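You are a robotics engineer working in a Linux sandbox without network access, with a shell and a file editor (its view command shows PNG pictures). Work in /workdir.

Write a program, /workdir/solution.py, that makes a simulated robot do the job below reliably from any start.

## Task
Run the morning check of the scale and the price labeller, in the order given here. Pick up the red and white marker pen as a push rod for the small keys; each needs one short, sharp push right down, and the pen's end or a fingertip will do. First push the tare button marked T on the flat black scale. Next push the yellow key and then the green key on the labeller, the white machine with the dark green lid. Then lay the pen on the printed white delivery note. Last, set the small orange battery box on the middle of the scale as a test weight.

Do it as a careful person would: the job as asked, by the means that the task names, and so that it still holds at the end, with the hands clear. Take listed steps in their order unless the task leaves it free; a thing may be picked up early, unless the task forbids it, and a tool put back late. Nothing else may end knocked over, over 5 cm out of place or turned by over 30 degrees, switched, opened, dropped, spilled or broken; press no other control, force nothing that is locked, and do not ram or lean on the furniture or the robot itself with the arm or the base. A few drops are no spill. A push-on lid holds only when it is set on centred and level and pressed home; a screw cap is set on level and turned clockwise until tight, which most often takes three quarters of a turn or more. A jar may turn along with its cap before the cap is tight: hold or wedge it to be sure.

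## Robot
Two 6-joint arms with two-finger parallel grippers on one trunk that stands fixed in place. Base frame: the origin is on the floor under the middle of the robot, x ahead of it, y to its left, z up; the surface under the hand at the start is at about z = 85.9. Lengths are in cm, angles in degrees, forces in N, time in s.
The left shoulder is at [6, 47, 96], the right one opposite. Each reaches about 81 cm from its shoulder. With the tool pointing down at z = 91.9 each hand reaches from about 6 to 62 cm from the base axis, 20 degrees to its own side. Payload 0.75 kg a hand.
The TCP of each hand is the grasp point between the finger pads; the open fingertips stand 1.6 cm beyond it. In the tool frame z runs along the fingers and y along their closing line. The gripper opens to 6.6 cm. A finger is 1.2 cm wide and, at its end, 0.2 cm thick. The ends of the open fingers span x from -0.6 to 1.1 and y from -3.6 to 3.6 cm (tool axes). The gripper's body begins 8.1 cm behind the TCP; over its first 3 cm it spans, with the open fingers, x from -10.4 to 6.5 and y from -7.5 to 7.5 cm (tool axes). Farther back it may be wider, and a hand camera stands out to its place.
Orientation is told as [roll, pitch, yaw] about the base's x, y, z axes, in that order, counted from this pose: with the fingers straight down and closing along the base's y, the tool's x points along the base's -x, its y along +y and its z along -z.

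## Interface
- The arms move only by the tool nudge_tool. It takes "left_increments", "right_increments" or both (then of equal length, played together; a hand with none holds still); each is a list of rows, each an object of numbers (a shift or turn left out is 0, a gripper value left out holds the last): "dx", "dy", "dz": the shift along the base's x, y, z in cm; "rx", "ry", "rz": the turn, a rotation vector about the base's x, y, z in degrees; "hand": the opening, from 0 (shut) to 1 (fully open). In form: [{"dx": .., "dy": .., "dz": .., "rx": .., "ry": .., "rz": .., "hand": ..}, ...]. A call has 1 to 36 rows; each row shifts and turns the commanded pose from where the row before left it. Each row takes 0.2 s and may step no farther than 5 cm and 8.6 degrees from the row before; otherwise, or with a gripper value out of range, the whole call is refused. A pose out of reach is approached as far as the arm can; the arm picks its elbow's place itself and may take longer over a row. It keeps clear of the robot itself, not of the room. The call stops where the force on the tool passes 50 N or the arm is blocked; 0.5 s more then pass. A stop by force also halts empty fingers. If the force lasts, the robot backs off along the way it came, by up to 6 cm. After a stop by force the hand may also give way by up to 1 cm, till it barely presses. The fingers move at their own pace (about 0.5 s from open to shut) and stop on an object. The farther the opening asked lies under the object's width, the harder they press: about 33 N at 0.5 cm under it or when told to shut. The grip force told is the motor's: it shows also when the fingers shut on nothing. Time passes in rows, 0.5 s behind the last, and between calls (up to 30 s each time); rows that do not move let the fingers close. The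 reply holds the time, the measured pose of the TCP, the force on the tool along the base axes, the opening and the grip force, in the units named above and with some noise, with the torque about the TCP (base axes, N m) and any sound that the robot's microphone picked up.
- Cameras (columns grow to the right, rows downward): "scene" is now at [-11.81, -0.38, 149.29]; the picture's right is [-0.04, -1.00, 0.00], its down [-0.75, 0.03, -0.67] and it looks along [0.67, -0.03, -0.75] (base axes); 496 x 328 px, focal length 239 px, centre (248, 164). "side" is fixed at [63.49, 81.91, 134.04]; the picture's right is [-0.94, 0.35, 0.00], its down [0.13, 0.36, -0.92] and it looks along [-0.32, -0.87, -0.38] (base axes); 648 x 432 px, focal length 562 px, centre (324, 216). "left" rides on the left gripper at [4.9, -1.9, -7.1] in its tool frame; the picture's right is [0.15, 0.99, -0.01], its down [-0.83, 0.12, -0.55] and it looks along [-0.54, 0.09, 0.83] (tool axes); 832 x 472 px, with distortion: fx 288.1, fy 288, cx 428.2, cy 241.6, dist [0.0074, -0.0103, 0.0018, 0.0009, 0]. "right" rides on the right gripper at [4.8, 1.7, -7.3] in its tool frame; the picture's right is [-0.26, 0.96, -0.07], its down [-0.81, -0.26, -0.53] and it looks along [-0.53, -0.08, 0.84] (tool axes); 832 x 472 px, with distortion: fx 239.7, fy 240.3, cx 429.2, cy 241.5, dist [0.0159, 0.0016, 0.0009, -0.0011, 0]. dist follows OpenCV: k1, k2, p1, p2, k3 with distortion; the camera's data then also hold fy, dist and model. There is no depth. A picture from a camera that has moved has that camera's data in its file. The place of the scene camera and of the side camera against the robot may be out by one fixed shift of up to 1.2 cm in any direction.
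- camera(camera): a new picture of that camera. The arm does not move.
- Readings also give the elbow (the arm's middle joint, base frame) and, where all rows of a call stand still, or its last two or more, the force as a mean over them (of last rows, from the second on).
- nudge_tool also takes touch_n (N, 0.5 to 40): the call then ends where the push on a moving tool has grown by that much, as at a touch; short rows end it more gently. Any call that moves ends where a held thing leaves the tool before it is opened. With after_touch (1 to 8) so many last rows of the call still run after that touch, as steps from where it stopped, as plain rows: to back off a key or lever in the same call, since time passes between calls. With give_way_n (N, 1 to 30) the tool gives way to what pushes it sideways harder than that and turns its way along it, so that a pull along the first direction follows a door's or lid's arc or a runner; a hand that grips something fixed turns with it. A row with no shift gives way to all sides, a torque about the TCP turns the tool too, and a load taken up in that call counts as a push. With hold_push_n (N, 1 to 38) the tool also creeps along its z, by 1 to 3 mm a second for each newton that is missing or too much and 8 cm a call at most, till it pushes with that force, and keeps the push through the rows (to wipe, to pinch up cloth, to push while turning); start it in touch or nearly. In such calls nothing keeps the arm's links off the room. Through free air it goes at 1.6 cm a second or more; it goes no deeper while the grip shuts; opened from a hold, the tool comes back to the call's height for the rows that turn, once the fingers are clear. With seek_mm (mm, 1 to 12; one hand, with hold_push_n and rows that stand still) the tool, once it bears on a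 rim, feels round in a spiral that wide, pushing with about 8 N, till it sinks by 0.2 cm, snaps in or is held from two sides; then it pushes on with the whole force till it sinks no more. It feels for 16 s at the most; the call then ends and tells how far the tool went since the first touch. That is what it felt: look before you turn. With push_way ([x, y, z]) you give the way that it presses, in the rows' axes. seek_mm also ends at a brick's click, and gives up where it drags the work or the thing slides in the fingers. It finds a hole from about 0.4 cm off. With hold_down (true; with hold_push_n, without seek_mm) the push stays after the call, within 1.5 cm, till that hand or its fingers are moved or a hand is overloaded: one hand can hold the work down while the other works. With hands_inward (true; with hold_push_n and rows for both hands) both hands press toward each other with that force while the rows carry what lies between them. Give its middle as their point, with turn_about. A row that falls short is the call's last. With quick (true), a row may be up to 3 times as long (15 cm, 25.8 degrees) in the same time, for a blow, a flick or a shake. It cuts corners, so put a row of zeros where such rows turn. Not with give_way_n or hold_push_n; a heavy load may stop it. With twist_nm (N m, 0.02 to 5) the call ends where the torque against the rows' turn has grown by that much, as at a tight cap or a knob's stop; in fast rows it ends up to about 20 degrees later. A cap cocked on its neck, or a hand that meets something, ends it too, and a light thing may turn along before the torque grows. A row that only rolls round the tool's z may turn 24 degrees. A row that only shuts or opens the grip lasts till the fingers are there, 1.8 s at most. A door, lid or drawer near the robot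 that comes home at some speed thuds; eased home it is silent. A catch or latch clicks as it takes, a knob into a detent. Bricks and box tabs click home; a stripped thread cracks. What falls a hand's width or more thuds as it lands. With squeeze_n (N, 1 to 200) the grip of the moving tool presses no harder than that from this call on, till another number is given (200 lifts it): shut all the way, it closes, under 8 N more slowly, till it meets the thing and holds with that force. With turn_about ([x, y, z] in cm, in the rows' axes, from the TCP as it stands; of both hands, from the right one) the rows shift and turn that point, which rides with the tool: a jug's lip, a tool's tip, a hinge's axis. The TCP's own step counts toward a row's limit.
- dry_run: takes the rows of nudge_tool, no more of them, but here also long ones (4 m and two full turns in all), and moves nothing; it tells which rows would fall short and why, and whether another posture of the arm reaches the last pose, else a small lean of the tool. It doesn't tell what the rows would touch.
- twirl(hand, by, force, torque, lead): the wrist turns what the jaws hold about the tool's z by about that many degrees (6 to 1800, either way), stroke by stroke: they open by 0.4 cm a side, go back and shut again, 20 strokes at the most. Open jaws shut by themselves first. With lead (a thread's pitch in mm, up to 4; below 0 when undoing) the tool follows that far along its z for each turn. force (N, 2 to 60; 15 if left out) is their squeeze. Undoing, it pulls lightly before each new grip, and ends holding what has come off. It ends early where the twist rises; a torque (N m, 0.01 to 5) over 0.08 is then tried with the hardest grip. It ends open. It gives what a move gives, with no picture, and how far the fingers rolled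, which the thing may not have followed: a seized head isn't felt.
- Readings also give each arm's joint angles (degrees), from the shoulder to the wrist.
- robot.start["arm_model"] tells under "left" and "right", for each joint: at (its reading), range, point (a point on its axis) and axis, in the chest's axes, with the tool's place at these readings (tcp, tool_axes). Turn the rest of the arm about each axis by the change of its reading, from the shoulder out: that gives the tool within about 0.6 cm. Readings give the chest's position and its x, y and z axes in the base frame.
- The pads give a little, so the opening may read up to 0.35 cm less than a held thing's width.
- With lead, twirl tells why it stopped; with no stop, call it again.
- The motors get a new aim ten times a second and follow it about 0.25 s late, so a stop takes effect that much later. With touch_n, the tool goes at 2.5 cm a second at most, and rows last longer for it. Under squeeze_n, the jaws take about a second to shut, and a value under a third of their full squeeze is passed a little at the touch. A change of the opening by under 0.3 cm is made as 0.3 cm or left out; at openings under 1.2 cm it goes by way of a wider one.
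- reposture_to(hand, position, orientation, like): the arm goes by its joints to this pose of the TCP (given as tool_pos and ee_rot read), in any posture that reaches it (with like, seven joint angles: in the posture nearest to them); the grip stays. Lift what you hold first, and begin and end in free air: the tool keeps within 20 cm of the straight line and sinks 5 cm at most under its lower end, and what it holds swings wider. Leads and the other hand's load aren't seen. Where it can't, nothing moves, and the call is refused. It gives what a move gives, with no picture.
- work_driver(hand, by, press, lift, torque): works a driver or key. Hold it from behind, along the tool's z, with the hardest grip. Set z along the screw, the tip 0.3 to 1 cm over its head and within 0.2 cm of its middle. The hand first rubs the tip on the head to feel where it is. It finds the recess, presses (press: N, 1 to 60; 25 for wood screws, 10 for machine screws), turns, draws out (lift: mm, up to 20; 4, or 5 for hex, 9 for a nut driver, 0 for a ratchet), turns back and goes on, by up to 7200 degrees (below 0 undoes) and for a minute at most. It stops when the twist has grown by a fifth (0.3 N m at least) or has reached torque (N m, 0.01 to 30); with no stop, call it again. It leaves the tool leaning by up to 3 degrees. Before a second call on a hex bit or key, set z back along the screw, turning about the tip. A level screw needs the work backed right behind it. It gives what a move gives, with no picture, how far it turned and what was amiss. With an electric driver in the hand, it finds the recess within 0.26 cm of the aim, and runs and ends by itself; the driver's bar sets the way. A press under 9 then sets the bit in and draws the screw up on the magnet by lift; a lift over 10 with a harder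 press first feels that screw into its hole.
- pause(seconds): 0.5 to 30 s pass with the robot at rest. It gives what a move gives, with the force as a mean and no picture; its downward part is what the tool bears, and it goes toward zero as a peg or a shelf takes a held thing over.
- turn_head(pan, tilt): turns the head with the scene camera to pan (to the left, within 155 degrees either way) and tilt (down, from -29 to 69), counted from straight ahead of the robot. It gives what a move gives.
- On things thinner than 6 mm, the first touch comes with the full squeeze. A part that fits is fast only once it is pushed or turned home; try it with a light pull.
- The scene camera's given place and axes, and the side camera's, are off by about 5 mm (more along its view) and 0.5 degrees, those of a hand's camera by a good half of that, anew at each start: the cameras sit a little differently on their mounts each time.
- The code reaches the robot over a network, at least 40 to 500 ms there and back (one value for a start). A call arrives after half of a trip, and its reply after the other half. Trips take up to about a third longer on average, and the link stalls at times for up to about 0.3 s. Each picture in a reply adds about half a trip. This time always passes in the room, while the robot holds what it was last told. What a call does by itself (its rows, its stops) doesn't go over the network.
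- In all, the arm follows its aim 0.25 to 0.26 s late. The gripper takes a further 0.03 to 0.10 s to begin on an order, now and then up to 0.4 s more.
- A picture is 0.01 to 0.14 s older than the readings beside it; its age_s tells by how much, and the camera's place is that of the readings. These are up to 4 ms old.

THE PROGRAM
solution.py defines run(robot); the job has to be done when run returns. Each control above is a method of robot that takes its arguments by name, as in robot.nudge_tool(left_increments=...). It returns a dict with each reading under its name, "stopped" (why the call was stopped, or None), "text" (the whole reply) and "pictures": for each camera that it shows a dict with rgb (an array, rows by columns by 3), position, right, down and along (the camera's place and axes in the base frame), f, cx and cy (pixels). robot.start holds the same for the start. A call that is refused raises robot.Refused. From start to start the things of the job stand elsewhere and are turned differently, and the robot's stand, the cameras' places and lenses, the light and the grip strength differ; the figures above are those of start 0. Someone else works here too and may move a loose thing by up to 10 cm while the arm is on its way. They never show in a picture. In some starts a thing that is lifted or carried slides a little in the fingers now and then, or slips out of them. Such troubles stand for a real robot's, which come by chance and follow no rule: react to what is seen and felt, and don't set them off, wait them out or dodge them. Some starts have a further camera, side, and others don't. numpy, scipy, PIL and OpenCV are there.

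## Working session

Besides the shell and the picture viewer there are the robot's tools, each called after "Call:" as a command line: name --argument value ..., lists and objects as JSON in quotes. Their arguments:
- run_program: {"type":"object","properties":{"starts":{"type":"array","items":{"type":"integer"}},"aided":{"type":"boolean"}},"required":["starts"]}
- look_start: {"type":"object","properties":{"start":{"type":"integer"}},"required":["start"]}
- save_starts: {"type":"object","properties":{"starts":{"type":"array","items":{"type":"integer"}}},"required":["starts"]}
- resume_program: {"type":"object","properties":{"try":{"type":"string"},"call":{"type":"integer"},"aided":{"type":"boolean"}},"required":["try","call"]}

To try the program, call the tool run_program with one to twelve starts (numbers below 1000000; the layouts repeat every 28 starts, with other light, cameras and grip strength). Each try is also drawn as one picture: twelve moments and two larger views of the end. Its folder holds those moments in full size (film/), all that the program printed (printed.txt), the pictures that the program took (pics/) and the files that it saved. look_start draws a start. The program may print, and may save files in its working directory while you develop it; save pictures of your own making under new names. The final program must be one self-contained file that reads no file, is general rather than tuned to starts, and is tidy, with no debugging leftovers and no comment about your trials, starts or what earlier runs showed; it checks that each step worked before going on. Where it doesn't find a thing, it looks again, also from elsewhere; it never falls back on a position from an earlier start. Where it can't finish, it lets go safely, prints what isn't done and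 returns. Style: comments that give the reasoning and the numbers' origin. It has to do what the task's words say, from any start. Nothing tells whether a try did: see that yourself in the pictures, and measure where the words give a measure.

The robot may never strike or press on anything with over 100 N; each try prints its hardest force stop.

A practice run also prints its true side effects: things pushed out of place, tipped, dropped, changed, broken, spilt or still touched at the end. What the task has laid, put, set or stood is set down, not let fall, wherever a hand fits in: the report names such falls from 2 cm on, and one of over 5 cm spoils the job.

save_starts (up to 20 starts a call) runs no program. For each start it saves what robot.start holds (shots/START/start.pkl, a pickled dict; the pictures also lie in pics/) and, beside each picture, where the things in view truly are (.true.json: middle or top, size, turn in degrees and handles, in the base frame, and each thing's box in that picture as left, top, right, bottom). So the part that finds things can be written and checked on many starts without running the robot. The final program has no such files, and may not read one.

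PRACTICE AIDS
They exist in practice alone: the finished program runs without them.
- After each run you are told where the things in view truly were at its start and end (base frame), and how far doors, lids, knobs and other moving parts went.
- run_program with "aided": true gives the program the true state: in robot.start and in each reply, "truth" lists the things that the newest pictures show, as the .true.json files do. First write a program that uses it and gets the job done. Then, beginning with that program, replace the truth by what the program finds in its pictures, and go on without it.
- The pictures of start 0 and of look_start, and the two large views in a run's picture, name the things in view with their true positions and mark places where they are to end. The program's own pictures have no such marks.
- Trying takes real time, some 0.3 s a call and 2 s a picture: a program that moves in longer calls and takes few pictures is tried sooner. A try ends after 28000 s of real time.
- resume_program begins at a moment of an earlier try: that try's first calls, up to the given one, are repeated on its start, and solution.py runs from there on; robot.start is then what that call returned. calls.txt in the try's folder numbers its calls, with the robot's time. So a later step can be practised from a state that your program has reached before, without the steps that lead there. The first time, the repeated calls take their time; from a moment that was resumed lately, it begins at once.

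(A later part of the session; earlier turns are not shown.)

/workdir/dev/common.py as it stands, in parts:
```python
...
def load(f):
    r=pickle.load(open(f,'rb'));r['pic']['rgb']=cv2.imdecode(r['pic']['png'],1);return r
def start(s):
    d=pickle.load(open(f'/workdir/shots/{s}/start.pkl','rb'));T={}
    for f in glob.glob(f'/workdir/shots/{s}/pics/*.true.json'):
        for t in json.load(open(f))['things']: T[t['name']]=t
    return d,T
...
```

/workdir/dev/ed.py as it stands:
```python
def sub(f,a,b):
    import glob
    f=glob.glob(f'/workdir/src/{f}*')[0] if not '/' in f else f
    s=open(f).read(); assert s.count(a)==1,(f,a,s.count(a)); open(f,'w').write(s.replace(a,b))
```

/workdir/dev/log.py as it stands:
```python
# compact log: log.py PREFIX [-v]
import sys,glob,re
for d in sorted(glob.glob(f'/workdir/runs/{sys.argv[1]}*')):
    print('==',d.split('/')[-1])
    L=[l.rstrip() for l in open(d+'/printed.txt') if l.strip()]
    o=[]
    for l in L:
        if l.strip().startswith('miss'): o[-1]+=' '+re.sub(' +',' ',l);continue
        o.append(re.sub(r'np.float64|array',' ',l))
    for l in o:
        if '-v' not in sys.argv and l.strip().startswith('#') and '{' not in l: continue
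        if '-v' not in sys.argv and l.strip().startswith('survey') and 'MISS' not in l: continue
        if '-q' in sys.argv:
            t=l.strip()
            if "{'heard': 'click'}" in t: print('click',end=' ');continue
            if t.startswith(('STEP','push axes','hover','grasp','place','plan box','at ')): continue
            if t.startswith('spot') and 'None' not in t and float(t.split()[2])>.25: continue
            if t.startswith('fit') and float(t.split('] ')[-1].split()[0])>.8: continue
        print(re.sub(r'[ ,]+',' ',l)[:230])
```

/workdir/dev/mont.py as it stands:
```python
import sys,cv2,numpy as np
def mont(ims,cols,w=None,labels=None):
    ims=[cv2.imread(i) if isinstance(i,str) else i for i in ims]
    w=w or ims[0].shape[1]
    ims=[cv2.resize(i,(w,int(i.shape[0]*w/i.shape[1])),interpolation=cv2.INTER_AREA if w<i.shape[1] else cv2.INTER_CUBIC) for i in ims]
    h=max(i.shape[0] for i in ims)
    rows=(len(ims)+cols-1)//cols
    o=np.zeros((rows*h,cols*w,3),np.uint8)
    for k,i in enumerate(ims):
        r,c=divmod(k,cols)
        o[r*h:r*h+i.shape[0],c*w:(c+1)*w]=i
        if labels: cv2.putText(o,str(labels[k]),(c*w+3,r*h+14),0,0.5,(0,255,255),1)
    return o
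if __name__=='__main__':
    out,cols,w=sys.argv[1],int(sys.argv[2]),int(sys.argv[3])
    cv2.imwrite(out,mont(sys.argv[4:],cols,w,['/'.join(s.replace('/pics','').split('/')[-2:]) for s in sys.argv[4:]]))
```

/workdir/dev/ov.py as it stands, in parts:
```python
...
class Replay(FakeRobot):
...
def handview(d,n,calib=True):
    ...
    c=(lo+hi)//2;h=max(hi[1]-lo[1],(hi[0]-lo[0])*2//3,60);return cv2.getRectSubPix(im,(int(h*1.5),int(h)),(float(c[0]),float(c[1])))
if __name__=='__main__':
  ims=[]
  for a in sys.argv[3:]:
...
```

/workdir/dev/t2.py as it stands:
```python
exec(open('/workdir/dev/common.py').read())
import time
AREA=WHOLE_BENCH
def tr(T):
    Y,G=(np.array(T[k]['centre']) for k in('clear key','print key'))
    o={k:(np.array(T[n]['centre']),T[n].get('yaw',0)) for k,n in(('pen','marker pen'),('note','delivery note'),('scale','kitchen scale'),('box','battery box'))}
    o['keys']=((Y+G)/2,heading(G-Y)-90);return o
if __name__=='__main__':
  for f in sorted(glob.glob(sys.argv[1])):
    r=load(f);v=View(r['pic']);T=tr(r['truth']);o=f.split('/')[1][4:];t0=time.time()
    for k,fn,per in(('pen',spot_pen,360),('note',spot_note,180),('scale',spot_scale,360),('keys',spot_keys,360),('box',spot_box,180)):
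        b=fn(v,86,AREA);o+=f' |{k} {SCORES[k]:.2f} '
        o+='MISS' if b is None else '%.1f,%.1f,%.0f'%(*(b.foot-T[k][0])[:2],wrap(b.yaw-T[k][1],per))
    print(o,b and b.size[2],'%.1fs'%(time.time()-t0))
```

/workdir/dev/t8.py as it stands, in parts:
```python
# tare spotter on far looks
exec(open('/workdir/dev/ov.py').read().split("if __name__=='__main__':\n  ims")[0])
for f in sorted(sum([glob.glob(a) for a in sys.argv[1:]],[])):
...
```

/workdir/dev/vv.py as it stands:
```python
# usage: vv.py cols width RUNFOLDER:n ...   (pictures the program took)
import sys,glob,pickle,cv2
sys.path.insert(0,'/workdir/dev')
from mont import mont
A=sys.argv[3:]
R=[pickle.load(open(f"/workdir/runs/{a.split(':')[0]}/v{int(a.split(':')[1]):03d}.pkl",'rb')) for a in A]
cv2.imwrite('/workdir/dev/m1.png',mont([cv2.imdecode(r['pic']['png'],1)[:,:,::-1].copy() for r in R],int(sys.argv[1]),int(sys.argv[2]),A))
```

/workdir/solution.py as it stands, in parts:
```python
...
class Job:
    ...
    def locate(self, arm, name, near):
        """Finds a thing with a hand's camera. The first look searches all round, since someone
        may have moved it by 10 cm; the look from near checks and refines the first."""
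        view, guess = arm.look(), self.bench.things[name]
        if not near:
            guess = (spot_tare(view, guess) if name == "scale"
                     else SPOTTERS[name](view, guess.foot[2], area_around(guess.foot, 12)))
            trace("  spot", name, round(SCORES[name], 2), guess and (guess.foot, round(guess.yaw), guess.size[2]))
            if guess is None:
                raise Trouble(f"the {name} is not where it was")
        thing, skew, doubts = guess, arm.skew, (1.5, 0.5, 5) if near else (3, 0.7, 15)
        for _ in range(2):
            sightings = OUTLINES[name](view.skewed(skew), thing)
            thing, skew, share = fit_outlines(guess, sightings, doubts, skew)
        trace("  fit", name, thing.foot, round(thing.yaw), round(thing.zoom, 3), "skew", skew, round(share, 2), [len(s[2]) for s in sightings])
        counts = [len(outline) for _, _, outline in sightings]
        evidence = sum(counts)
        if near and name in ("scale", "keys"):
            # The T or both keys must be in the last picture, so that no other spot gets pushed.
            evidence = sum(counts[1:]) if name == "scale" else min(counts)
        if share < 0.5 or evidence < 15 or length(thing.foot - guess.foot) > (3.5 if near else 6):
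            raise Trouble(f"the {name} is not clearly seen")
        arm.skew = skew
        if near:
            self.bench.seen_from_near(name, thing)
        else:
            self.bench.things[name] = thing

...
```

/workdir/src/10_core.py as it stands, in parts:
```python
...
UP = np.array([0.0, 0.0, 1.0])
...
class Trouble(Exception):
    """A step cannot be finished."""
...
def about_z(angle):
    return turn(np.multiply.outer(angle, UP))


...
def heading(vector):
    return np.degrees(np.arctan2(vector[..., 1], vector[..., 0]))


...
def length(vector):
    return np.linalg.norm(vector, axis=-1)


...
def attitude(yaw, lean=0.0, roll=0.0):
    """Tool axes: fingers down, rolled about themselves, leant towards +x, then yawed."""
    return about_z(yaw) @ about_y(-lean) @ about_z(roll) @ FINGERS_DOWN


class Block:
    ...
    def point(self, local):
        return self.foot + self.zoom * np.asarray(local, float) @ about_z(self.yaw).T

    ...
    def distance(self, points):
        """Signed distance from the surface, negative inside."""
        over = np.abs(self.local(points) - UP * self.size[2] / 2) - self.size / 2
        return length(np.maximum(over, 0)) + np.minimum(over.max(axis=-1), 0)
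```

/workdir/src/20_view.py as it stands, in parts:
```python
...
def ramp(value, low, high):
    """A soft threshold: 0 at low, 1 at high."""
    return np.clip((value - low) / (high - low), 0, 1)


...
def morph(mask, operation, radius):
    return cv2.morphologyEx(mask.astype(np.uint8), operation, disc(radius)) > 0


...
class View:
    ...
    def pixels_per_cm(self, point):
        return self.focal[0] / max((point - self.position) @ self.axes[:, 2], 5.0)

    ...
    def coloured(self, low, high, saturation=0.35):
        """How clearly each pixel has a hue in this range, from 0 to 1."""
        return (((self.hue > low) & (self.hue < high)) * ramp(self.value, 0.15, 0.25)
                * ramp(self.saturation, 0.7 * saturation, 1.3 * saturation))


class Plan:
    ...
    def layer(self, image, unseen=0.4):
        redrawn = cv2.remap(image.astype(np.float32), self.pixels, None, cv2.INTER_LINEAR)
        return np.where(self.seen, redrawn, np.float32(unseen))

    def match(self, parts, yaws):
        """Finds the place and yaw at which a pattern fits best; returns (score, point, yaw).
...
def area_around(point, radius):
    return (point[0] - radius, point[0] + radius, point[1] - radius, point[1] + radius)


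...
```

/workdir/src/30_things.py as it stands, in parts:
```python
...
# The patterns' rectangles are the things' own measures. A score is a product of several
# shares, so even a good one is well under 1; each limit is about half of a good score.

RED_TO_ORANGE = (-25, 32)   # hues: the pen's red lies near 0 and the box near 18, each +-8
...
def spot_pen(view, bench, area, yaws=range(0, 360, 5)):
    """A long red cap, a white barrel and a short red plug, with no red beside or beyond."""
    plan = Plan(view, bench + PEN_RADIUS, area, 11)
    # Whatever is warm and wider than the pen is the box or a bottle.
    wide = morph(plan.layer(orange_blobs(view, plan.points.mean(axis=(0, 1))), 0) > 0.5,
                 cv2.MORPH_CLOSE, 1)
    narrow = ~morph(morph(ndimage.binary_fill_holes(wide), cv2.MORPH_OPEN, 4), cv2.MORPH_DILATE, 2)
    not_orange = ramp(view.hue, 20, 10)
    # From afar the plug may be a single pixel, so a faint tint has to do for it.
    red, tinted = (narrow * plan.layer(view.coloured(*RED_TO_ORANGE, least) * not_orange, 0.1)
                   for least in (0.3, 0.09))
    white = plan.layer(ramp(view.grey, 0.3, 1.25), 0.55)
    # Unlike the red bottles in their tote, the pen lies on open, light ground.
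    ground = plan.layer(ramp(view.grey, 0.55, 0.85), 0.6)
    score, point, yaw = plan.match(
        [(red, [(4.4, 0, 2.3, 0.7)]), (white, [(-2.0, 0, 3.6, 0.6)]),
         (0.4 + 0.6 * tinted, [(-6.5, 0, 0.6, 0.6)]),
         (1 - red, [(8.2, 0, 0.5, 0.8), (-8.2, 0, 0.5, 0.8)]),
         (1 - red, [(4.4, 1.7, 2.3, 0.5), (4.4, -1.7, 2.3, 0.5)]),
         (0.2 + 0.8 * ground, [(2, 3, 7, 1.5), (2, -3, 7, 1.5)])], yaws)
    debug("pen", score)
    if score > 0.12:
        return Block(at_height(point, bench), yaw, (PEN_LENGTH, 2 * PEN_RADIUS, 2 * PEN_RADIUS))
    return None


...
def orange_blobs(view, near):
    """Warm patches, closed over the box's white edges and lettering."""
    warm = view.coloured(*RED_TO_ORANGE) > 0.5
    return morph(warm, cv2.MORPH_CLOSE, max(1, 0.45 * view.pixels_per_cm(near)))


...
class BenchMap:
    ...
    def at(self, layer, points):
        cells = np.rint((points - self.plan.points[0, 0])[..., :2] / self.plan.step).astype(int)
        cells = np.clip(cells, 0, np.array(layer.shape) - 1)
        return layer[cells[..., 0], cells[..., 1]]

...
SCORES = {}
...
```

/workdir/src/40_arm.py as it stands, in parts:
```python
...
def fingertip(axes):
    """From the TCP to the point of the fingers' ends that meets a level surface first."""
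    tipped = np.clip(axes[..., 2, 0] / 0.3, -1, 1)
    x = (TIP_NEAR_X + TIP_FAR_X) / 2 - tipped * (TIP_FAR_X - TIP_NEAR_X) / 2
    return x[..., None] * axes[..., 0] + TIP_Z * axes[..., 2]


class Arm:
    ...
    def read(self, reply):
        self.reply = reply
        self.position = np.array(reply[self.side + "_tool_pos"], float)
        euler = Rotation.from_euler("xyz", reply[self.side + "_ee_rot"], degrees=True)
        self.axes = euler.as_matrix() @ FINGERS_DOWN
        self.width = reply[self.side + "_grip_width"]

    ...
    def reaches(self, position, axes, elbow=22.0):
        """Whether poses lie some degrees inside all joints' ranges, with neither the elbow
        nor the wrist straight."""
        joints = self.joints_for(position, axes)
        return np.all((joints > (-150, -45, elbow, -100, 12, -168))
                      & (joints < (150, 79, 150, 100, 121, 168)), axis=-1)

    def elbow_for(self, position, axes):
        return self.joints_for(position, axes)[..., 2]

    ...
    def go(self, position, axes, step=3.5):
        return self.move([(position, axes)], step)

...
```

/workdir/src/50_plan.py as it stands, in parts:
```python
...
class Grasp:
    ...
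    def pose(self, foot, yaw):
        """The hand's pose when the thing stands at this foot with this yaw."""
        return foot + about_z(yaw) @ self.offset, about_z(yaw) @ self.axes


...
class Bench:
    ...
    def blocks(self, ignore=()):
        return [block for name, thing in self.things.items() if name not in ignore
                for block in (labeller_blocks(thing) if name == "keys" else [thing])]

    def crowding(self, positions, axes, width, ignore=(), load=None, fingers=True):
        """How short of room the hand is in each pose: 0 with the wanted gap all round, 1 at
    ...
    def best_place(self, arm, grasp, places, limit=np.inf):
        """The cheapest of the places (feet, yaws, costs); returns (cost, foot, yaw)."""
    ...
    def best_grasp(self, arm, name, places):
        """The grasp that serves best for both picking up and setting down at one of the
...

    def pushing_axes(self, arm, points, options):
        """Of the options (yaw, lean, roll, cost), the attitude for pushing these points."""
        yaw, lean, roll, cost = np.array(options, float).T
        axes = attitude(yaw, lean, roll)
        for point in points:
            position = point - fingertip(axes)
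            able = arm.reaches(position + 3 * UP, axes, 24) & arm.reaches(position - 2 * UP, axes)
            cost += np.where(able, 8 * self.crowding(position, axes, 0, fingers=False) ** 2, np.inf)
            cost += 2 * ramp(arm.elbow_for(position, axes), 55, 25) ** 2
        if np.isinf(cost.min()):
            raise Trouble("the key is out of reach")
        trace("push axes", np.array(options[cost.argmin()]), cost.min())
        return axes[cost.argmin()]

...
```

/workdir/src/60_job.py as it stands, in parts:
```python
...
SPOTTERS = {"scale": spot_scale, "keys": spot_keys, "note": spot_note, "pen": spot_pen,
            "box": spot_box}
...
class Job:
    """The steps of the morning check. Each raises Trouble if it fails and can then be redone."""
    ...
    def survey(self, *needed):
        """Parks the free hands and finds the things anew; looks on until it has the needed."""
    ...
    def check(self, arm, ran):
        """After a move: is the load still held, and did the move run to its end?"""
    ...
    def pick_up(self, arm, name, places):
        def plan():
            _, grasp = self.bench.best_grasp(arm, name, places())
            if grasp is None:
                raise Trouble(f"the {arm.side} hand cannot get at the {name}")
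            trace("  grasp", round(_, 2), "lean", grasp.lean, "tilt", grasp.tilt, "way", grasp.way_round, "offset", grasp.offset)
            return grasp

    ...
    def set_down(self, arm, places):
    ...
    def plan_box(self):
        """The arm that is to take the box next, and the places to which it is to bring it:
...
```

```bash
cd /workdir && python dev/log.py 033_start314 -v | sed -n '/spot pen/,/push the tare/p' | grep -v "touch_down" | cut -c1-135 | head -34; python dev/log.py 033_start319 -v | grep -B7 "#77" | cut -c1-135; cat dev/t6.py
```

```text
 spot pen 0.3 ( ([34.16 12.94 86. ]) 70 (1.8))
 fit pen [34.73 12.72 86.41] 77 1.008 skew [-0.02 -0.23 -0.33] 1.0 [38 0]
 grasp 0.56 lean 0 tilt 0 way 0.0 offset [-1.25 0. 1.7 ]
 #8 t30.3 L 7 [34.2 11.94 92.76] [0.1 0.1 77.5] F [1.3 -0.6 5.4] w 6.61 0.0 move<travel
 #9 t31.8 L 3 [34.1 11.93 92.68] [0.3 0.1 77.5] F [1.3 -1.9 5.0] w 4.59 0.0 grip<pick_up
 #10 pic v003 left locate<pick_up<hold_pen
 fit pen [35.17 12.81 86.47] 79 1.001 skew [ 1.13 -0.17 -0.46] 0.98 [41 0]
 #11 t33.7 L 3 [35.03 11.55 91.05] [-0.2 -0.3 78.3] F [-9.2 10.5 -0.5] w 4.59 0.1 move<go
 #12 t35.3 L 4 [34.93 11.52 89.1] [-0.1 -0.2 78.7] F [1.2 -1.0 5.4] w 4.59 0.0 move<go
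 at grasp [ 0. -0.04 -0.88]
 #20 t43.5 L 3 [34.76 11.52 87.2] [0.1 0.2 78.5] F [-5.8 6.2 4.8] w 0.0 16.8 grip<pick_up
 #21 t46.1 L 3 [34.99 11.58 87.3] [-0.1 0.3 78.8] F [2.8 -1.4 0.4] w 4.59 0.0 grip<release
 #22 t47.9 L 5 [35.11 11.46 91.69] [0.0 0.3 78.9] F [1.3 0.7 -8.6] w 4.59 0.0 move<go
Trying to pick up the pen: the fingers missed the pen.
STEP pick up the pen
 #23 t53.7 L 25 [23.98 54.87 114.2] [-1.7 1.8 -0.3] F [-5.4 -5.0 -10.4] w 4.59 0.0 move<park
 #25 pic v004 scene overviews<survey<hold_pen
 survey scale 0.64 [ 43.16 -10.95 86. ] 345 1.8
 survey keys 0.76 [63.2 -6.5 86. ] 0 10.35
 survey note 0.93 [52. 37. 86.] 81 0.0
 survey pen 0.63 [36.74 22.35 86. ] 261 1.8
 survey box 0.89 [41.62 18.09 86. ] -96 4.0
 grasp 2.41 lean -20 tilt -8 way 180.0 offset [3.5 0.14 1.94]
 #26 t66.2 L 3 [23.95 54.94 114.2] [-1.7 1.8 -0.3] F [-5.0 -4.2 -7.3] w 6.58 0.0 grip<pick_up
 #27 t71.2 L 21 [37.54 16.4 103.39] [1.5 -1.8 80.8] F [2.3 -1.3 6.0] w 6.58 0.1 move<travel
 #28 pic v005 left locate<first_look<pick_up
 spot pen 0.49 ( ([36.54 21.75 86. ]) 260 (1.8))
 fit pen [36.76 22.06 86.05] 259 1.001 skew [ 2.56 -1.22 0.08] 0.91 [47 30]
 grasp 3.13 lean -35 tilt 8 way 180.0 offset [ 3.63 -0.1 1.68]
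 #29 t77.0 L 12 [38.15 27.47 92.73] [10.5 35.3 85.2] F [1.3 -0.5 5.7] w 6.58 0.1 move<travel
 #30 t78.5 L 3 [38.17 27.55 92.58] [10.5 35.1 85.4] F [3.8 -0.4 4.7] w 3.19 0.1 grip<pick_up
 #31 pic v006 left locate<pick_up<hold_pen
 fit pen [37.64 21.5 86.69] 259 1.014 skew [ 1.24 -0.29 -0.48] 0.93 [46 25]
 #32 t80.4 L 3 [38.74 25.98 91.24] [9.8 34.7 84.5] F [-11.8 4.7 1.6] w 3.19 0.2 move<go
 #72 t133.2 R 3 [53.92 1.11 94.33] [-0.8 -55.2 23.9] F [2.7 3.8 5.6] w 6.57 0.1 grip<pick_up
 #73 pic v012 right locate<pick_up<weigh_box
 fit box [57.6 2.75 85.87] 22 0.998 skew [1.71 0.65 0.07] 0.92 [48]
 #74 t134.6 R 3 [54.91 1.75 92.5] [0.2 -54.5 21.7] F [-15.6 -19.8 1.0] w 6.57 0.1 move<go
 #75 t135.9 R 4 [57.26 2.59 88.89] [-0.2 -55.0 22.4] F [-16.7 -19.5 3.6] w 6.57 0.2 move<go
 at grasp [-0.1 -0.06 -0.17]
 #76 t138.7 R 3 [57.32 2.69 88.95] [-0.2 -55.0 22.8] F [-9.5 -10.9 3.7] w 4.64 3.5 grip<pick_up
 #77 t142.1 R 7 [57.46 2.7 94.15] [0.3 -55.9 21.7] F [4.3 4.0 -0.5] w 2.51 0.0 move<go {'stopped': 'stopped in row 7 (right hand): the 
# pen score vs best false score, scene views
exec(open('/workdir/dev/t2.py').read().split("if __name__")[0])
from multiprocessing import Pool
name=sys.argv[1]
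def f(f):
    r=load(f)
    if r['cam']!='scene': return
    v=View(r['pic']);b=SPOTTERS[name](v,86,AREA);s1=SCORES[name]
    e=None
    if r['truth'] and b: T=tr(r['truth'])[name];e=((b.foot-T[0])[:2].round(1),round(wrap(b.yaw-T[1],180 if name in('box','note') else 360)))
    if b:
        m=morph(v.silhouette(b.corners()),cv2.MORPH_DILATE,3);p=dict(r['pic']);p['rgb']=cv2.inpaint(p['rgb'],np.uint8(m),3,cv2.INPAINT_TELEA);SPOTTERS[name](View(p),86,AREA)
    return f'{f[5:-4]} {s1:.2f}/{SCORES[name]:.2f} {e or ""}'.replace('array','')
with Pool(8) as p: print(' | '.join(x for x in p.map(f,sorted(sum([glob.glob(a) for a in sys.argv[2:]],[]))) if x))
```

```bash
cd /workdir && grep -m1 "survey pen" runs/033_start314/printed.txt; python dev/vv.py 3 480 033_start314:1 033_start314:2 033_start314:3; grep -h "fit pen" runs/02[58]*/printed.txt runs/03[123]*/printed.txt | sed 's/.*\[\([0-9]*\), \([0-9]*\)\]/\2/' | sort -n | uniq -c | head -12 | tr '\n' ';'
```

```text
  survey pen 0.65 [36.76 22.34 86.  ] 260 1.8
     13 0;      1 17;      1 22;      3 25;      5 26;      3 27;      5 28;      7 29;      6 30;      1 31;      4 32;      2 33;
```

View /workdir/dev/m1.png

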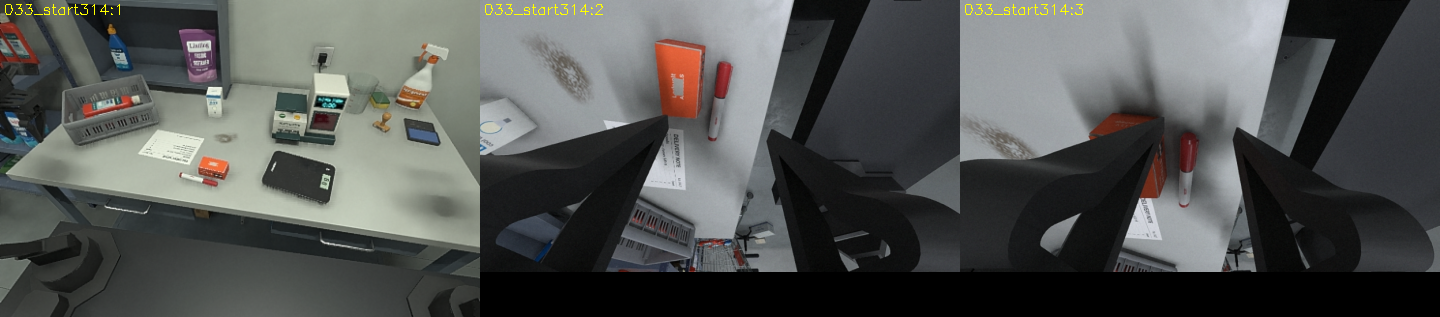

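```bash
cd /workdir && cat > /tmp/e.py <<'EOF'
exec(open('dev/ed.py').read())
sub('30','''    # From afar the plug may be a single pixel, so a faint tint has to do for it.
    red, tinted = (narrow * plan.layer(view.coloured(*RED_TO_ORANGE, least) * not_orange, 0.1)
                   for least in (0.3, 0.09))
''','''    red = narrow * plan.layer(view.coloured(*RED_TO_ORANGE, 0.3) * not_orange, 0.1)
    # From afar the plug may be a single pixel, so a faint tint has to do for it. From near
    # it is sure to show, and settles which way round the pen lies.
    tinted = narrow * plan.layer(view.coloured(*RED_TO_ORANGE, 0.09) * not_orange, 0.25)
    doubt = 0.1 if view.pixels_per_cm(middle) > 7 else 0.4
''')
sub('30','(0.4 + 0.6 * tinted,','(doubt + (1 - doubt) * tinted,')
sub('30','''    # Whatever is warm and wider than the pen is the box or a bottle.
    wide = morph(plan.layer(orange_blobs(view, plan.points.mean(axis=(0, 1))), 0) > 0.5,
                 cv2.MORPH_CLOSE, 1)
''','''    middle = plan.points.mean(axis=(0, 1))
    # Whatever is warm and wider than the pen is the box or a bottle.
    wide = morph(plan.layer(orange_blobs(view, middle), 0) > 0.5, cv2.MORPH_CLOSE, 1)
''')
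sub('30','''# shares, so even a good one is well under 1; each limit is about half of a good score.''','''# shares, so even a good one is well under 1. Each limit lies between what the thing scores
# in poor light and what the rest of the bench scores.''')
EOF
python /tmp/e.py; cat > dev/t9.py <<'EOF'
exec(open('/workdir/dev/ov.py').read().split("if __name__=='__main__':\n  ims")[0])
import re
from multiprocessing import Pool
def jobs():
    for d in sorted(sum([glob.glob('runs/'+a+'*') for a in sys.argv[1:]],[])):
        for l in open(d+'/printed.txt'):
            m=re.match(r'\s+survey pen [\d.]+ \[(.*)\] (-?\d+)',l)
            if m: foot=np.array(m[1].split(),float);yaw=int(m[2])
            m=re.search(r'pic v(\d+) left locate<first',l)
            if m: n=int(m[1])
            m=re.match(r'\s+spot pen ([\d.]+)',l)
            if m: yield d,n,foot,yaw,m[1]
def f(j):
    d,n,foot,yaw,old=j
    v,r,A=handview(d,n);o=[]
    for y in(yaw,yaw+180):
        spot_pen(v,foot[2],area_around(foot,12),range(y//5*5-40,y+41,5));o.append(SCORES['pen'])
    return f'{d[14:]}:{old}>{o[0]:.2f}/{o[1]:.2f}'.replace('0.','.')
with Pool(2) as p: print(' '.join(p.map(f,list(jobs()))))
EOF
python dev/t9.py 025 031 032 033
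```

```text
Traceback (most recent call last):
  File "/workdir/dev/t9.py", line 19, in <module>
    with Pool(2) as p: print(' '.join(p.map(f,list(jobs()))))
                                              ~~~~^^^^^^^^
  File "/workdir/dev/t9.py", line 12, in jobs
    if m: yield d,n,foot,yaw,m[1]
                  ^
UnboundLocalError: cannot access local variable 'n' where it is not associated with a value
```

```bash
cd /workdir && sed -i 's/left locate<first/left locate/' dev/t9.py && python dev/t9.py 025 031 032 033 2>&1 | tail -3
```

```text
    if m: yield d,n,foot,yaw,m[1]
                  ^
UnboundLocalError: cannot access local variable 'n' where it is not associated with a value
```

```bash
cd /workdir && grep -h -m2 "pic v" runs/032_start305/printed.txt | cut -c1-100; python dev/t9.py 025 031 033 2>&1 | tail -3
```

```text
  #4 pic v001 scene  overviews<survey<hold_pen
  #7 pic v002 left  locate<first_look<pick_up
    if m: yield d,n,foot,yaw,m[1]
                  ^
UnboundLocalError: cannot access local variable 'n' where it is not associated with a value
```

```bash
cd /workdir && sed -i 's/left locate/left +locate/' dev/t9.py && python dev/t9.py 019 024 025 031 032 033 2>&1 | tail -3
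```

```text
114:.59>.56/.16 115:.35>.25/.06 116:.76>.70/.18 117:.58>.55/.14 118:.57>.51/.16 118:.62>.57/.22 120:.72>.68/.14 121:.65>.63/.14 122:.73>.68/.11 123:.82>.76/.51 123:.81>.74/.09 124:.5>.49/.12 126:.56>.52/.07 126:.59>.56/.09 127:.74>.67/.11 115:.56>.52/.10 128:.51>.48/.10 129:.63>.59/.25 130:.59>.52/.22 130:.21>.06/.24 130:.26>.11/.24 130:.24>.06/.26 130:.24>.12/.24 131:.71>.68/.09 132:.66>.59/.19 132:.28>.07/.63 133:.71>.64/.18 135:.6>.54/.14 136:.74>.71/.25 136:.73>.60/.16 137:.57>.53/.17 138:.53>.50/.08 139:.78>.74/.10 196:.55>.51/.19 197:.41>.38/.07 198:.71>.67/.07 198:.49>.37/.12 200:.51>.48/.20 201:.6>.55/.23 202:.36>.34/.21 203:.87>.86/.15 204:.53>.50/.14 205:.53>.50/.14 206:.79>.78/.10 207:.84>.81/.12 214:.67>.60/.17 292:.73>.69/.21 293:.52>.50/.17 294:.54>.52/.07 295:.79>.76/.11 296:.42>.41/.08 297:.61>.55/.21 299:.59>.58/.28 300:.65>.61/.20 301:.77>.75/.20 302:.73>.68/.11 303:.66>.63/.11 304:.59>.57/.21 305:.38>.35/.20 305:.6>.54/.23 306:.53>.50/.09 306:.75>.68/.10 307:.75>.71/.09 307:.73>.68/.10 308:.6>.57/.24 308:.67>.58/.24 310:.67>.61/.09 310:.55>.46/.21 311:.56>.54/.09 311:.61>.61/.10 309:.52>.51/.09 312:.56>.52/.12 313:.64>.61/.21 314:.3>.25/.21 314:.49>.48/.22 315:.4>.38/.21 316:.43>.41/.10 317:.43>.38/.12 318:.78>.75/.10 319:.76>.73/.09 326:.65>.57/.22
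```

```bash
cd /workdir && cat > /tmp/e.py <<'EOF'
exec(open('dev/ed.py').read())
sub('30','''    red = narrow * plan.layer(view.coloured(*RED_TO_ORANGE, 0.3) * not_orange, 0.1)
''','')
sub('30','''    tinted = narrow * plan.layer(view.coloured(*RED_TO_ORANGE, 0.09) * not_orange, 0.25)
''','''    red, tinted = (narrow * plan.layer(view.coloured(*RED_TO_ORANGE, least) * not_orange, 0.1)
                   for least in (0.3, 0.09))
''')
EOF
python /tmp/e.py; python dev/t9.py 019_start115 019_start123 025_start202 031_start299 033_start314 2>&1 | tail -3; for f in runs/02[458]*/printed.txt runs/03[123]*/printed.txt; do grep -A1 "spot pen" $f | grep ", 0\]" | sed "s#^#$(echo $f | cut -c6-17)#" | cut -c1-60; done; python dev/t6.py box 'runs/033*/v01[3-9].pkl' | sed 's/033_start//g; s/ *|//g'
```

```text
115:.35>.14/.05 123:.82>.76/.51 123:.81>.74/.09 202:.36>.34/.12 299:.59>.58/.28 314:.3>.25/.12 314:.49>.48/.13
024_start130  fit pen [59.77 36.79 84.47] 240 0.983 skew [-0
024_start130  fit pen [57.91 37.63 84.78] 242 0.994 skew [-0
024_start130  fit pen [57.01 38.5  84.42] 243 0.986 skew [0.
024_start130  fit pen [57.31 38.01 84.51] 243 0.988 skew [-0
024_start132  fit pen [48.99 36.81 86.57] 300 0.997 skew [-0
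033_start314  fit pen [34.73 12.72 86.41] 77 1.008 skew [-0.
309/v013 0.92/0.55 309/v016 0.68/0.55 312/v013 0.64/0.55 312/v016 0.66/0.55 313/v013 0.93/0.55 313/v016 0.70/0.55 314/v013 0.91/0.55 314/v016 0.72/0.55 315/v013 0.86/0.55 315/v016 0.68/0.55 316/v013 0.92/0.55 316/v016 0.94/0.55 316/v019 0.67/0.55 317/v013 0.69/0.55 318/v013 0.69/0.55 319/v013 0.91/0.55 319/v016 0.70/0.55 326/v013 0.71/0.55 
```

```bash
cd /workdir && cat > /tmp/e.py <<'EOF'
exec(open('dev/ed.py').read())
sub('60','''        counts = [len(outline) for _, _, outline in sightings]
        evidence = sum(counts)
        if near and name in ("scale", "keys"):
            # The T or both keys must be in the last picture, so that no other spot gets pushed.
            evidence = sum(counts[1:]) if name == "scale" else min(counts)
        if share < 0.5 or evidence < 15 or''','''        # Outline pixels are the evidence. The T, or both keys, must be in the last picture, so
        # that no other spot gets pushed; both ends of the pen must be in the first.
        counts = [len(outline) for _, _, outline in sightings]
        vital = {"scale": sum(counts[1:]), "keys": min(counts)} if near else {"pen": min(counts)}
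        evidence = vital.get(name, sum(counts))
        if share < 0.5 or evidence < 12 or''')
EOF
python /tmp/e.py; ./mkfinal; sed -n '/^    # ---- picking up/,$p' solution.py
```

```text
1468 lines; longest 101
    # ---- picking up and setting down

    def pick_up(self, arm, name, places):
        def plan():
            _, grasp = self.bench.best_grasp(arm, name, places())
            if grasp is None:
                raise Trouble(f"the {arm.side} hand cannot get at the {name}")
            return grasp

        def pose(height):
            thing = self.bench.things[name]
            position, axes = grasp.pose(thing.foot, thing.yaw + grasp.way_round)
            return above(position, axes, height), axes

        grasp = plan()
        arm.grip(FULL_OPENING)
        thing = self.bench.things[name]
        self.first_look(arm, name, thing.foot + UP, attitude(thing.yaw + grasp.way_round))
        grasp = plan()
        self.travel(arm, *pose(grasp.rise + 1))
        arm.grip(grasp.opening)
        self.locate(arm, name, near=True)
        self.check(arm, arm.settle_at(*pose(grasp.rise - 0.8), (0.2, 0.6, 1.5)))
        if name == "pen":
            self.check(arm, arm.go(*pose(0.8), step=1.0))
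            arm.touch_down(pose(-1.5)[0][2], grasp.sink)
        else:
            self.check(arm, arm.settle_at(*pose(0), (0.5, 0.8, 0.5)))
        arm.grip(0, min(grasp.squeeze + self.slides, FULL_SQUEEZE))
        width = arm.width
        if not -1.2 < width - grasp.size[1] < 0.6:
            self.release(arm, grasp)
            raise Trouble(f"the fingers missed the {name}")
        arm.load = grasp
        self.check(arm, arm.go(*arm.raised(*pose(0), arm.position[2] + grasp.lift), step=1.0))
        # A firm grip settles by up to 0.3 cm. More shows that only the fingers' narrow ends
        # still hold the box; it is then put back and taken anew, a newton harder.
        if name == "box" and arm.width < width - 0.5 and self.slides < 2:
            self.slides += 1
            arm.touch_down(pose(-2)[0][2])
            self.release(arm, grasp)
            raise Trouble("the box slid in the fingers")

    def set_down(self, arm, places):
        grasp = arm.load
        _, foot, yaw = self.bench.best_place(arm, grasp, places())
        if foot is None:
            raise Trouble(f"the {arm.side} hand cannot bring the {grasp.name} there")
        position, axes = grasp.pose(foot, yaw)
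        self.travel(arm, position + 3.5 * UP, axes)
        self.check(arm, arm.settle_at(position + 1.5 * UP, axes, (0.4, 0.4, 1.5)))
        touched = arm.touch_down(position[2] - 3)
        self.check(arm, True)
        if not touched:
            raise Trouble(f"nothing bears the {grasp.name}")
        self.bench.things[grasp.name] = Block(foot, yaw - grasp.way_round, grasp.size)
        self.release(arm, grasp)

    def release(self, arm, grasp):
        arm.grip(grasp.opening, grasp.squeeze)
        arm.load = None
        self.check(arm, arm.go(above(arm.position, arm.axes, grasp.rise + 1), arm.axes, step=1.5))

    # ---- pushing keys

    def push(self, name, spot, options, beside, stride):
        """One short push on the key at this spot of the thing, with the right hand's shut
        fingertips. They hide a key that is under them, so it is sighted from beside it."""
        arm = self.right

        def target():
            return self.bench.things[name].point(spot) - fingertip(axes)

        arm.grip(0)
        axes = self.bench.pushing_axes(arm, [self.bench.things[name].point(spot)], options)
        self.first_look(arm, name, self.bench.things[name].point(spot), axes)
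        sideways = (beside + 0.3 * self.aside) * unit(at_height(axes[:, 0], 0))
        self.travel(arm, target() - sideways + (3.5 + abs(self.aside)) * UP, axes)
        self.locate(arm, name, near=True)
        # The keys take about 2 N; the rest is for the joints' friction and errors in height.
        for force in (9, 16):
            self.check(arm, arm.go(target() + 3.5 * UP, axes, step=2.0))
            self.check(arm, arm.settle_at(target() + 2.2 * UP, axes, (0.15, 0.2, 0.6)))
            bottom = force * arm.give(target()) + 0.4
            depths = [*np.arange(stride - 2.2, bottom - 0.3, stride), bottom, bottom, -4.0]
            ran = arm.follow(arm.path([(target() - depth * UP, axes) for depth in depths])[1:])
            clicked = "click" in str(arm.reply.get("heard"))
            if not ran:
                arm.go(target() + 4 * UP, axes)
            if clicked:
                return
        raise Trouble("the key did not click")

    # ---- the steps

    def hold_pen(self):
        """Sees to it that the left hand has the pen, and is out of the right one's way."""
        arm = self.left
        if arm.load is None:
            self.survey(*SPOTTERS)
            self.laid_yaw = None
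            self.pick_up(arm, "pen", self.bench.places_on_note)
        waiting = self.bench.waiting_place(arm)
        if length(waiting - arm.position) > 2:
            self.travel(arm, waiting, arm.axes)
        self.check(arm, arm.play([{}]))

    def push_tare(self):
        self.hold_pen()
        outward = heading(self.bench.things["scale"].point(TARE_AT) - self.right.shoulder)
        options = [(outward, lean, roll, (lean / 40) ** 2 + (wrap(roll + 90) / 90) ** 2)
                   for lean in range(0, 45, 5) for roll in range(-160, 170, 10)]
        self.push("scale", TARE_AT, options, beside=2.0, stride=0.8)

    def push_key(self, side):
        self.hold_pen()
        # The hand leans in from the front, to reach that far and to keep off the tower beside
        # the keys, and has its camera on top. The push itself still goes straight down.
        facing = self.bench.things["keys"].yaw
        options = [(facing + askew, lean, roll,
                    ((lean - 45) / 30) ** 2 + ((askew - 15) / 40) ** 2 + ((roll - 180) / 40) ** 2)
                   for askew in range(-15, 50, 5) for lean in range(30, 75, 3)
                   for roll in range(150, 211, 10)]
        self.push("keys", (0, side * KEY_SPACING / 2, KEY_HEIGHT), options, beside=5.0, stride=1.3)

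    def lay_pen(self):
        if self.laid_yaw is not None and self.pen_on_note():
            return
        self.hold_pen()
        self.park(self.right)
        self.set_down(self.left, self.bench.places_on_note)
        self.laid_yaw = self.bench.things["pen"].yaw
        self.survey("pen")
        if not self.pen_on_note():
            raise Trouble("the pen does not lie on the note")

    def pen_on_note(self):
        pen, note = self.bench.things["pen"], self.bench.things["note"]
        return np.all(np.abs(note.local(pen.foot)[:2]) < note.size[:2] / 2 - 3)

    def plan_box(self):
        """The arm that is to take the box next, and the places to which it is to bring it:
        onto the scale or, if that is awkward for both, to where the other can take over."""
        options = []
        for arm, other in (self.arms, self.arms[::-1]):
            between = partial(self.bench.places_between, arm, other)
            # A handover gets dearer with each carry, so that the box never goes to and fro.
            for places, detour in ((self.bench.places_on_scale, 0), (between, 2 + 3 * self.carries)):
                cost, _ = self.bench.best_grasp(arm, "box", places())
                options.append((cost + detour, arm, places))
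        return min(options, key=lambda option: option[0])[1:]

    def weigh_box(self):
        for _ in range(2):
            if not (self.left.load or self.right.load):
                # A box that got there by falling has not been set down, and is taken again.
                if self.errand is None and self.box_on_scale():
                    return
                self.errand = arm, places = self.plan_box()
                self.pick_up(arm, "box", places)
            self.set_down(*self.errand)
            self.errand, self.carries = None, self.carries + 1
            self.survey("scale", "box")
        if not self.box_on_scale():
            raise Trouble("the box is not on the scale's middle")

    def box_on_scale(self):
        offset = self.bench.things["scale"].point(PAN_AT) - self.bench.things["box"].foot
        return length(offset[:2]) < 2       # the scene camera tells this to about 1 cm

    def let_go(self, arm):
        """Leaves whatever the hand holds on a free part of the bench and draws back."""
        if arm.load:
            self.set_down(arm, partial(self.bench.free_places, arm.load.name, [arm]))
        self.park(arm)

    def attempt(self, title, step, thing=None):
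        """Tries a step up to five times, after a failure with a new search for the thing
        named; tells whether it was done."""
        for self.aside in (0, 1, -1, 2, -2):
            try:
                if self.aside and thing:
                    self.survey(thing)
                step()
                return True
            # The last two can come from a picture that shows too little to fit anything to.
            except (Trouble, self.robot.Refused, ValueError, cv2.error) as trouble:
                print(f"Trying to {title}: {trouble}.")
        return False


def run(robot):
    job = Job(robot)
    steps = [("pick up the pen", job.hold_pen),
             ("push the tare button", job.push_tare, "scale"),
             ("push the yellow key", partial(job.push_key, -1), "keys"),
             ("push the green key", partial(job.push_key, 1), "keys"),
             ("lay the pen on the note", job.lay_pen, "pen"),
             ("set the box on the scale", job.weigh_box, "box"),
             ("see that the pen is still on the note", job.lay_pen, "pen")]
    while steps and job.attempt(*steps[0]):
        del steps[0]
    for arm in job.arms[::-1]:
        job.attempt(f"clear the {arm.side} hand", partial(job.let_go, arm))
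    print("Not done: " + "; ".join(step[0] for step in steps) + "." if steps
          else "The morning check is done.")
```

```bash
cd /workdir && cat > /tmp/e.py <<'EOF'
exec(open('dev/ed.py').read())
sub('60','''    def set_down(self, arm, places):
        grasp = arm.load
        _, foot, yaw = self.bench.best_place(arm, grasp, places())
        if foot is None:
            raise Trouble(f"the {arm.side} hand cannot bring the {grasp.name} there")
''','''    def set_down(self, arm, *wanted):
        """Sets the load down, by touch, at the best of the wanted places. Failing those, it
        goes onto a free part of the bench, from where it can be taken anew."""
        grasp = arm.load
        for places in (*wanted, partial(self.bench.free_places, grasp.name, [arm])):
            _, foot, yaw = self.bench.best_place(arm, grasp, places())
            if foot is not None:
                break
        else:
            raise Trouble(f"the {arm.side} hand finds no place for the {grasp.name}")
''')
sub('60','self.set_down(arm, partial(self.bench.free_places, arm.load.name, [arm]))','self.set_down(arm)')
sub('60','''    def pick_up(self, arm, name, places):
''','''    def pick_up(self, arm, name, places):
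        """Takes a thing so that it can be set down at one of the places that places() gives."""
''')
sub('60','''        if name == "pen":
            self.check(arm, arm.go(*pose(0.8)''','''        if name == "pen":
            # So thin a thing needs the fingertips right on the bench, which only touch can tell.
            self.check(arm, arm.go(*pose(0.8)''')
sub('60','''        width = arm.width
''','''        width = arm.width       # reads up to 1 cm short, as the pads and the card give
''')
sub('60','[self.bench.things[name].point(spot)], options','self.bench.things[name].point(spot), options')
sub('60','''        fingertips. They hide a key that is under them, so it is sighted from beside it."""''','''        fingertips. They hide a key that is under them, so it is sighted from beside it.
        The push, a stride a row, and the way back are one call, so it lasts under a second."""''')
sub('60','''        outward = heading(self.bench.things["scale"]''','''        # The fingers close along the arm's reach, where they are placed least exactly.
        outward = heading(self.bench.things["scale"]''') if 0 else None
s=open('src/50_plan.py').read()
a=s.index('    def pushing_axes'); b=s.index('        if np.isinf(cost.min()):')
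s=s[:a]+'''    def pushing_axes(self, arm, point, options):
        """Of the options (yaw, lean, roll, cost), the attitude for pushing this point."""
        yaw, lean, roll, cost = np.array(options, float).T
        axes = attitude(yaw, lean, roll)
        position = point - fingertip(axes)
        able = arm.reaches(position + 3 * UP, axes, 24) & arm.reaches(position - 2 * UP, axes)
        cost += np.where(able, 8 * self.crowding(position, axes, 0, fingers=False) ** 2, np.inf)
        cost += 2 * ramp(arm.elbow_for(position, axes), 55, 25) ** 2
'''+s[b:]
open('src/50_plan.py','w').write(s)
EOF
python /tmp/e.py; cat > dev/t10.py <<'EOF'
exec(open('/workdir/dev/ov.py').read().split("if __name__=='__main__':\n  ims")[0])
from multiprocessing import Pool
import time
def f(d):
    st=pickle.load(open(d+'/start.pkl','rb'));R=Replay(st);R.turn_head=lambda **k:None;R.pic=load(d+'/v001.pkl')['pic']
    J=Job(R);J.park=lambda a:None;J.survey(*SPOTTERS);B=J.bench;o=[];n=0
    for name in('box','pen'):
        t=B.things[name];p=t.foot.copy()
        for a in range(0,360,45):
            t.foot=p+about_z(a)[:,0]*9
            c=t.point(np.array([(x,y,.3) for x in(-.5,0,.5) for y in(-.5,.5)])*t.size)
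            if min([b.distance(c).min() for b in B.blocks([name,'note'])]+[B.map.distance(c).min()])<1.5 or B.map.at(B.map.inland,c).min()<1: continue
            if name=='box':
                if length((t.foot-J.left.shoulder)[:2])<55: n+=1;continue
                arm,pl=J.plan_box()
            else: arm,pl=J.left,B.places_on_note
            cost=B.best_grasp(arm,name,pl())[0];n+=1
            if np.isinf(cost): o.append(f'{name}{t.foot[:2].round()}y{t.yaw:.0f}')
        t.foot=p
    return n,(d[14:]+':'+' '.join(o) if o else '')
with Pool(2) as p:
    r=p.map(f,sorted(glob.glob('runs/03[123]*')));print(sum(x[0] for x in r),[x[1] for x in r if x[1]])
EOF
time python dev/t10.py 2>&1 | tail -4
```

```text
256 ['299:box[66. 10.]y27', '302:box[70. -7.]y-42', '319:box[70.  2.]y21 box[67.  8.]y21']
real	2m50.045s
user	5m1.882s
sys	0m0.802s
```

```bash
cd /workdir && ./mkfinal && python - <<'EOF'
import ast,re,collections
s=open('/workdir/solution.py').read();t=ast.parse(s)
names=[n.name for n in ast.walk(t) if isinstance(n,(ast.FunctionDef,ast.ClassDef))]+[x.id for n in t.body if isinstance(n,ast.Assign) for x in ast.walk(n.targets[0]) if isinstance(x,ast.Name)]+[n.attr for n in ast.walk(t) if isinstance(n,ast.Attribute) and isinstance(n.ctx,ast.Store)]
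print('unused:',[n for n in set(names) if len(re.findall(r'\b'+n+r'\b',s))<2])
print([l.strip() for l in s.splitlines() if re.search(r'open\(|pickle|truth|trial|\bstarts?\b(?!\[)|\bruns?\b',l) and ('#' in l or '"""' in l)])
EOF
cp solution.py dev/final_a.py
```

```text
1475 lines; longest 101
unused: []
['"""Four rectangles that run round a size[0] x size[1] outline, offset outwards."""', 'foot lies midway under the keys, the yellow one at -y, and its x runs into the machine."""', '# In a long move the hand may run 1.5 cm under its line.', '"""After a move: is the load still held, and did the move run to its end?"""']
```

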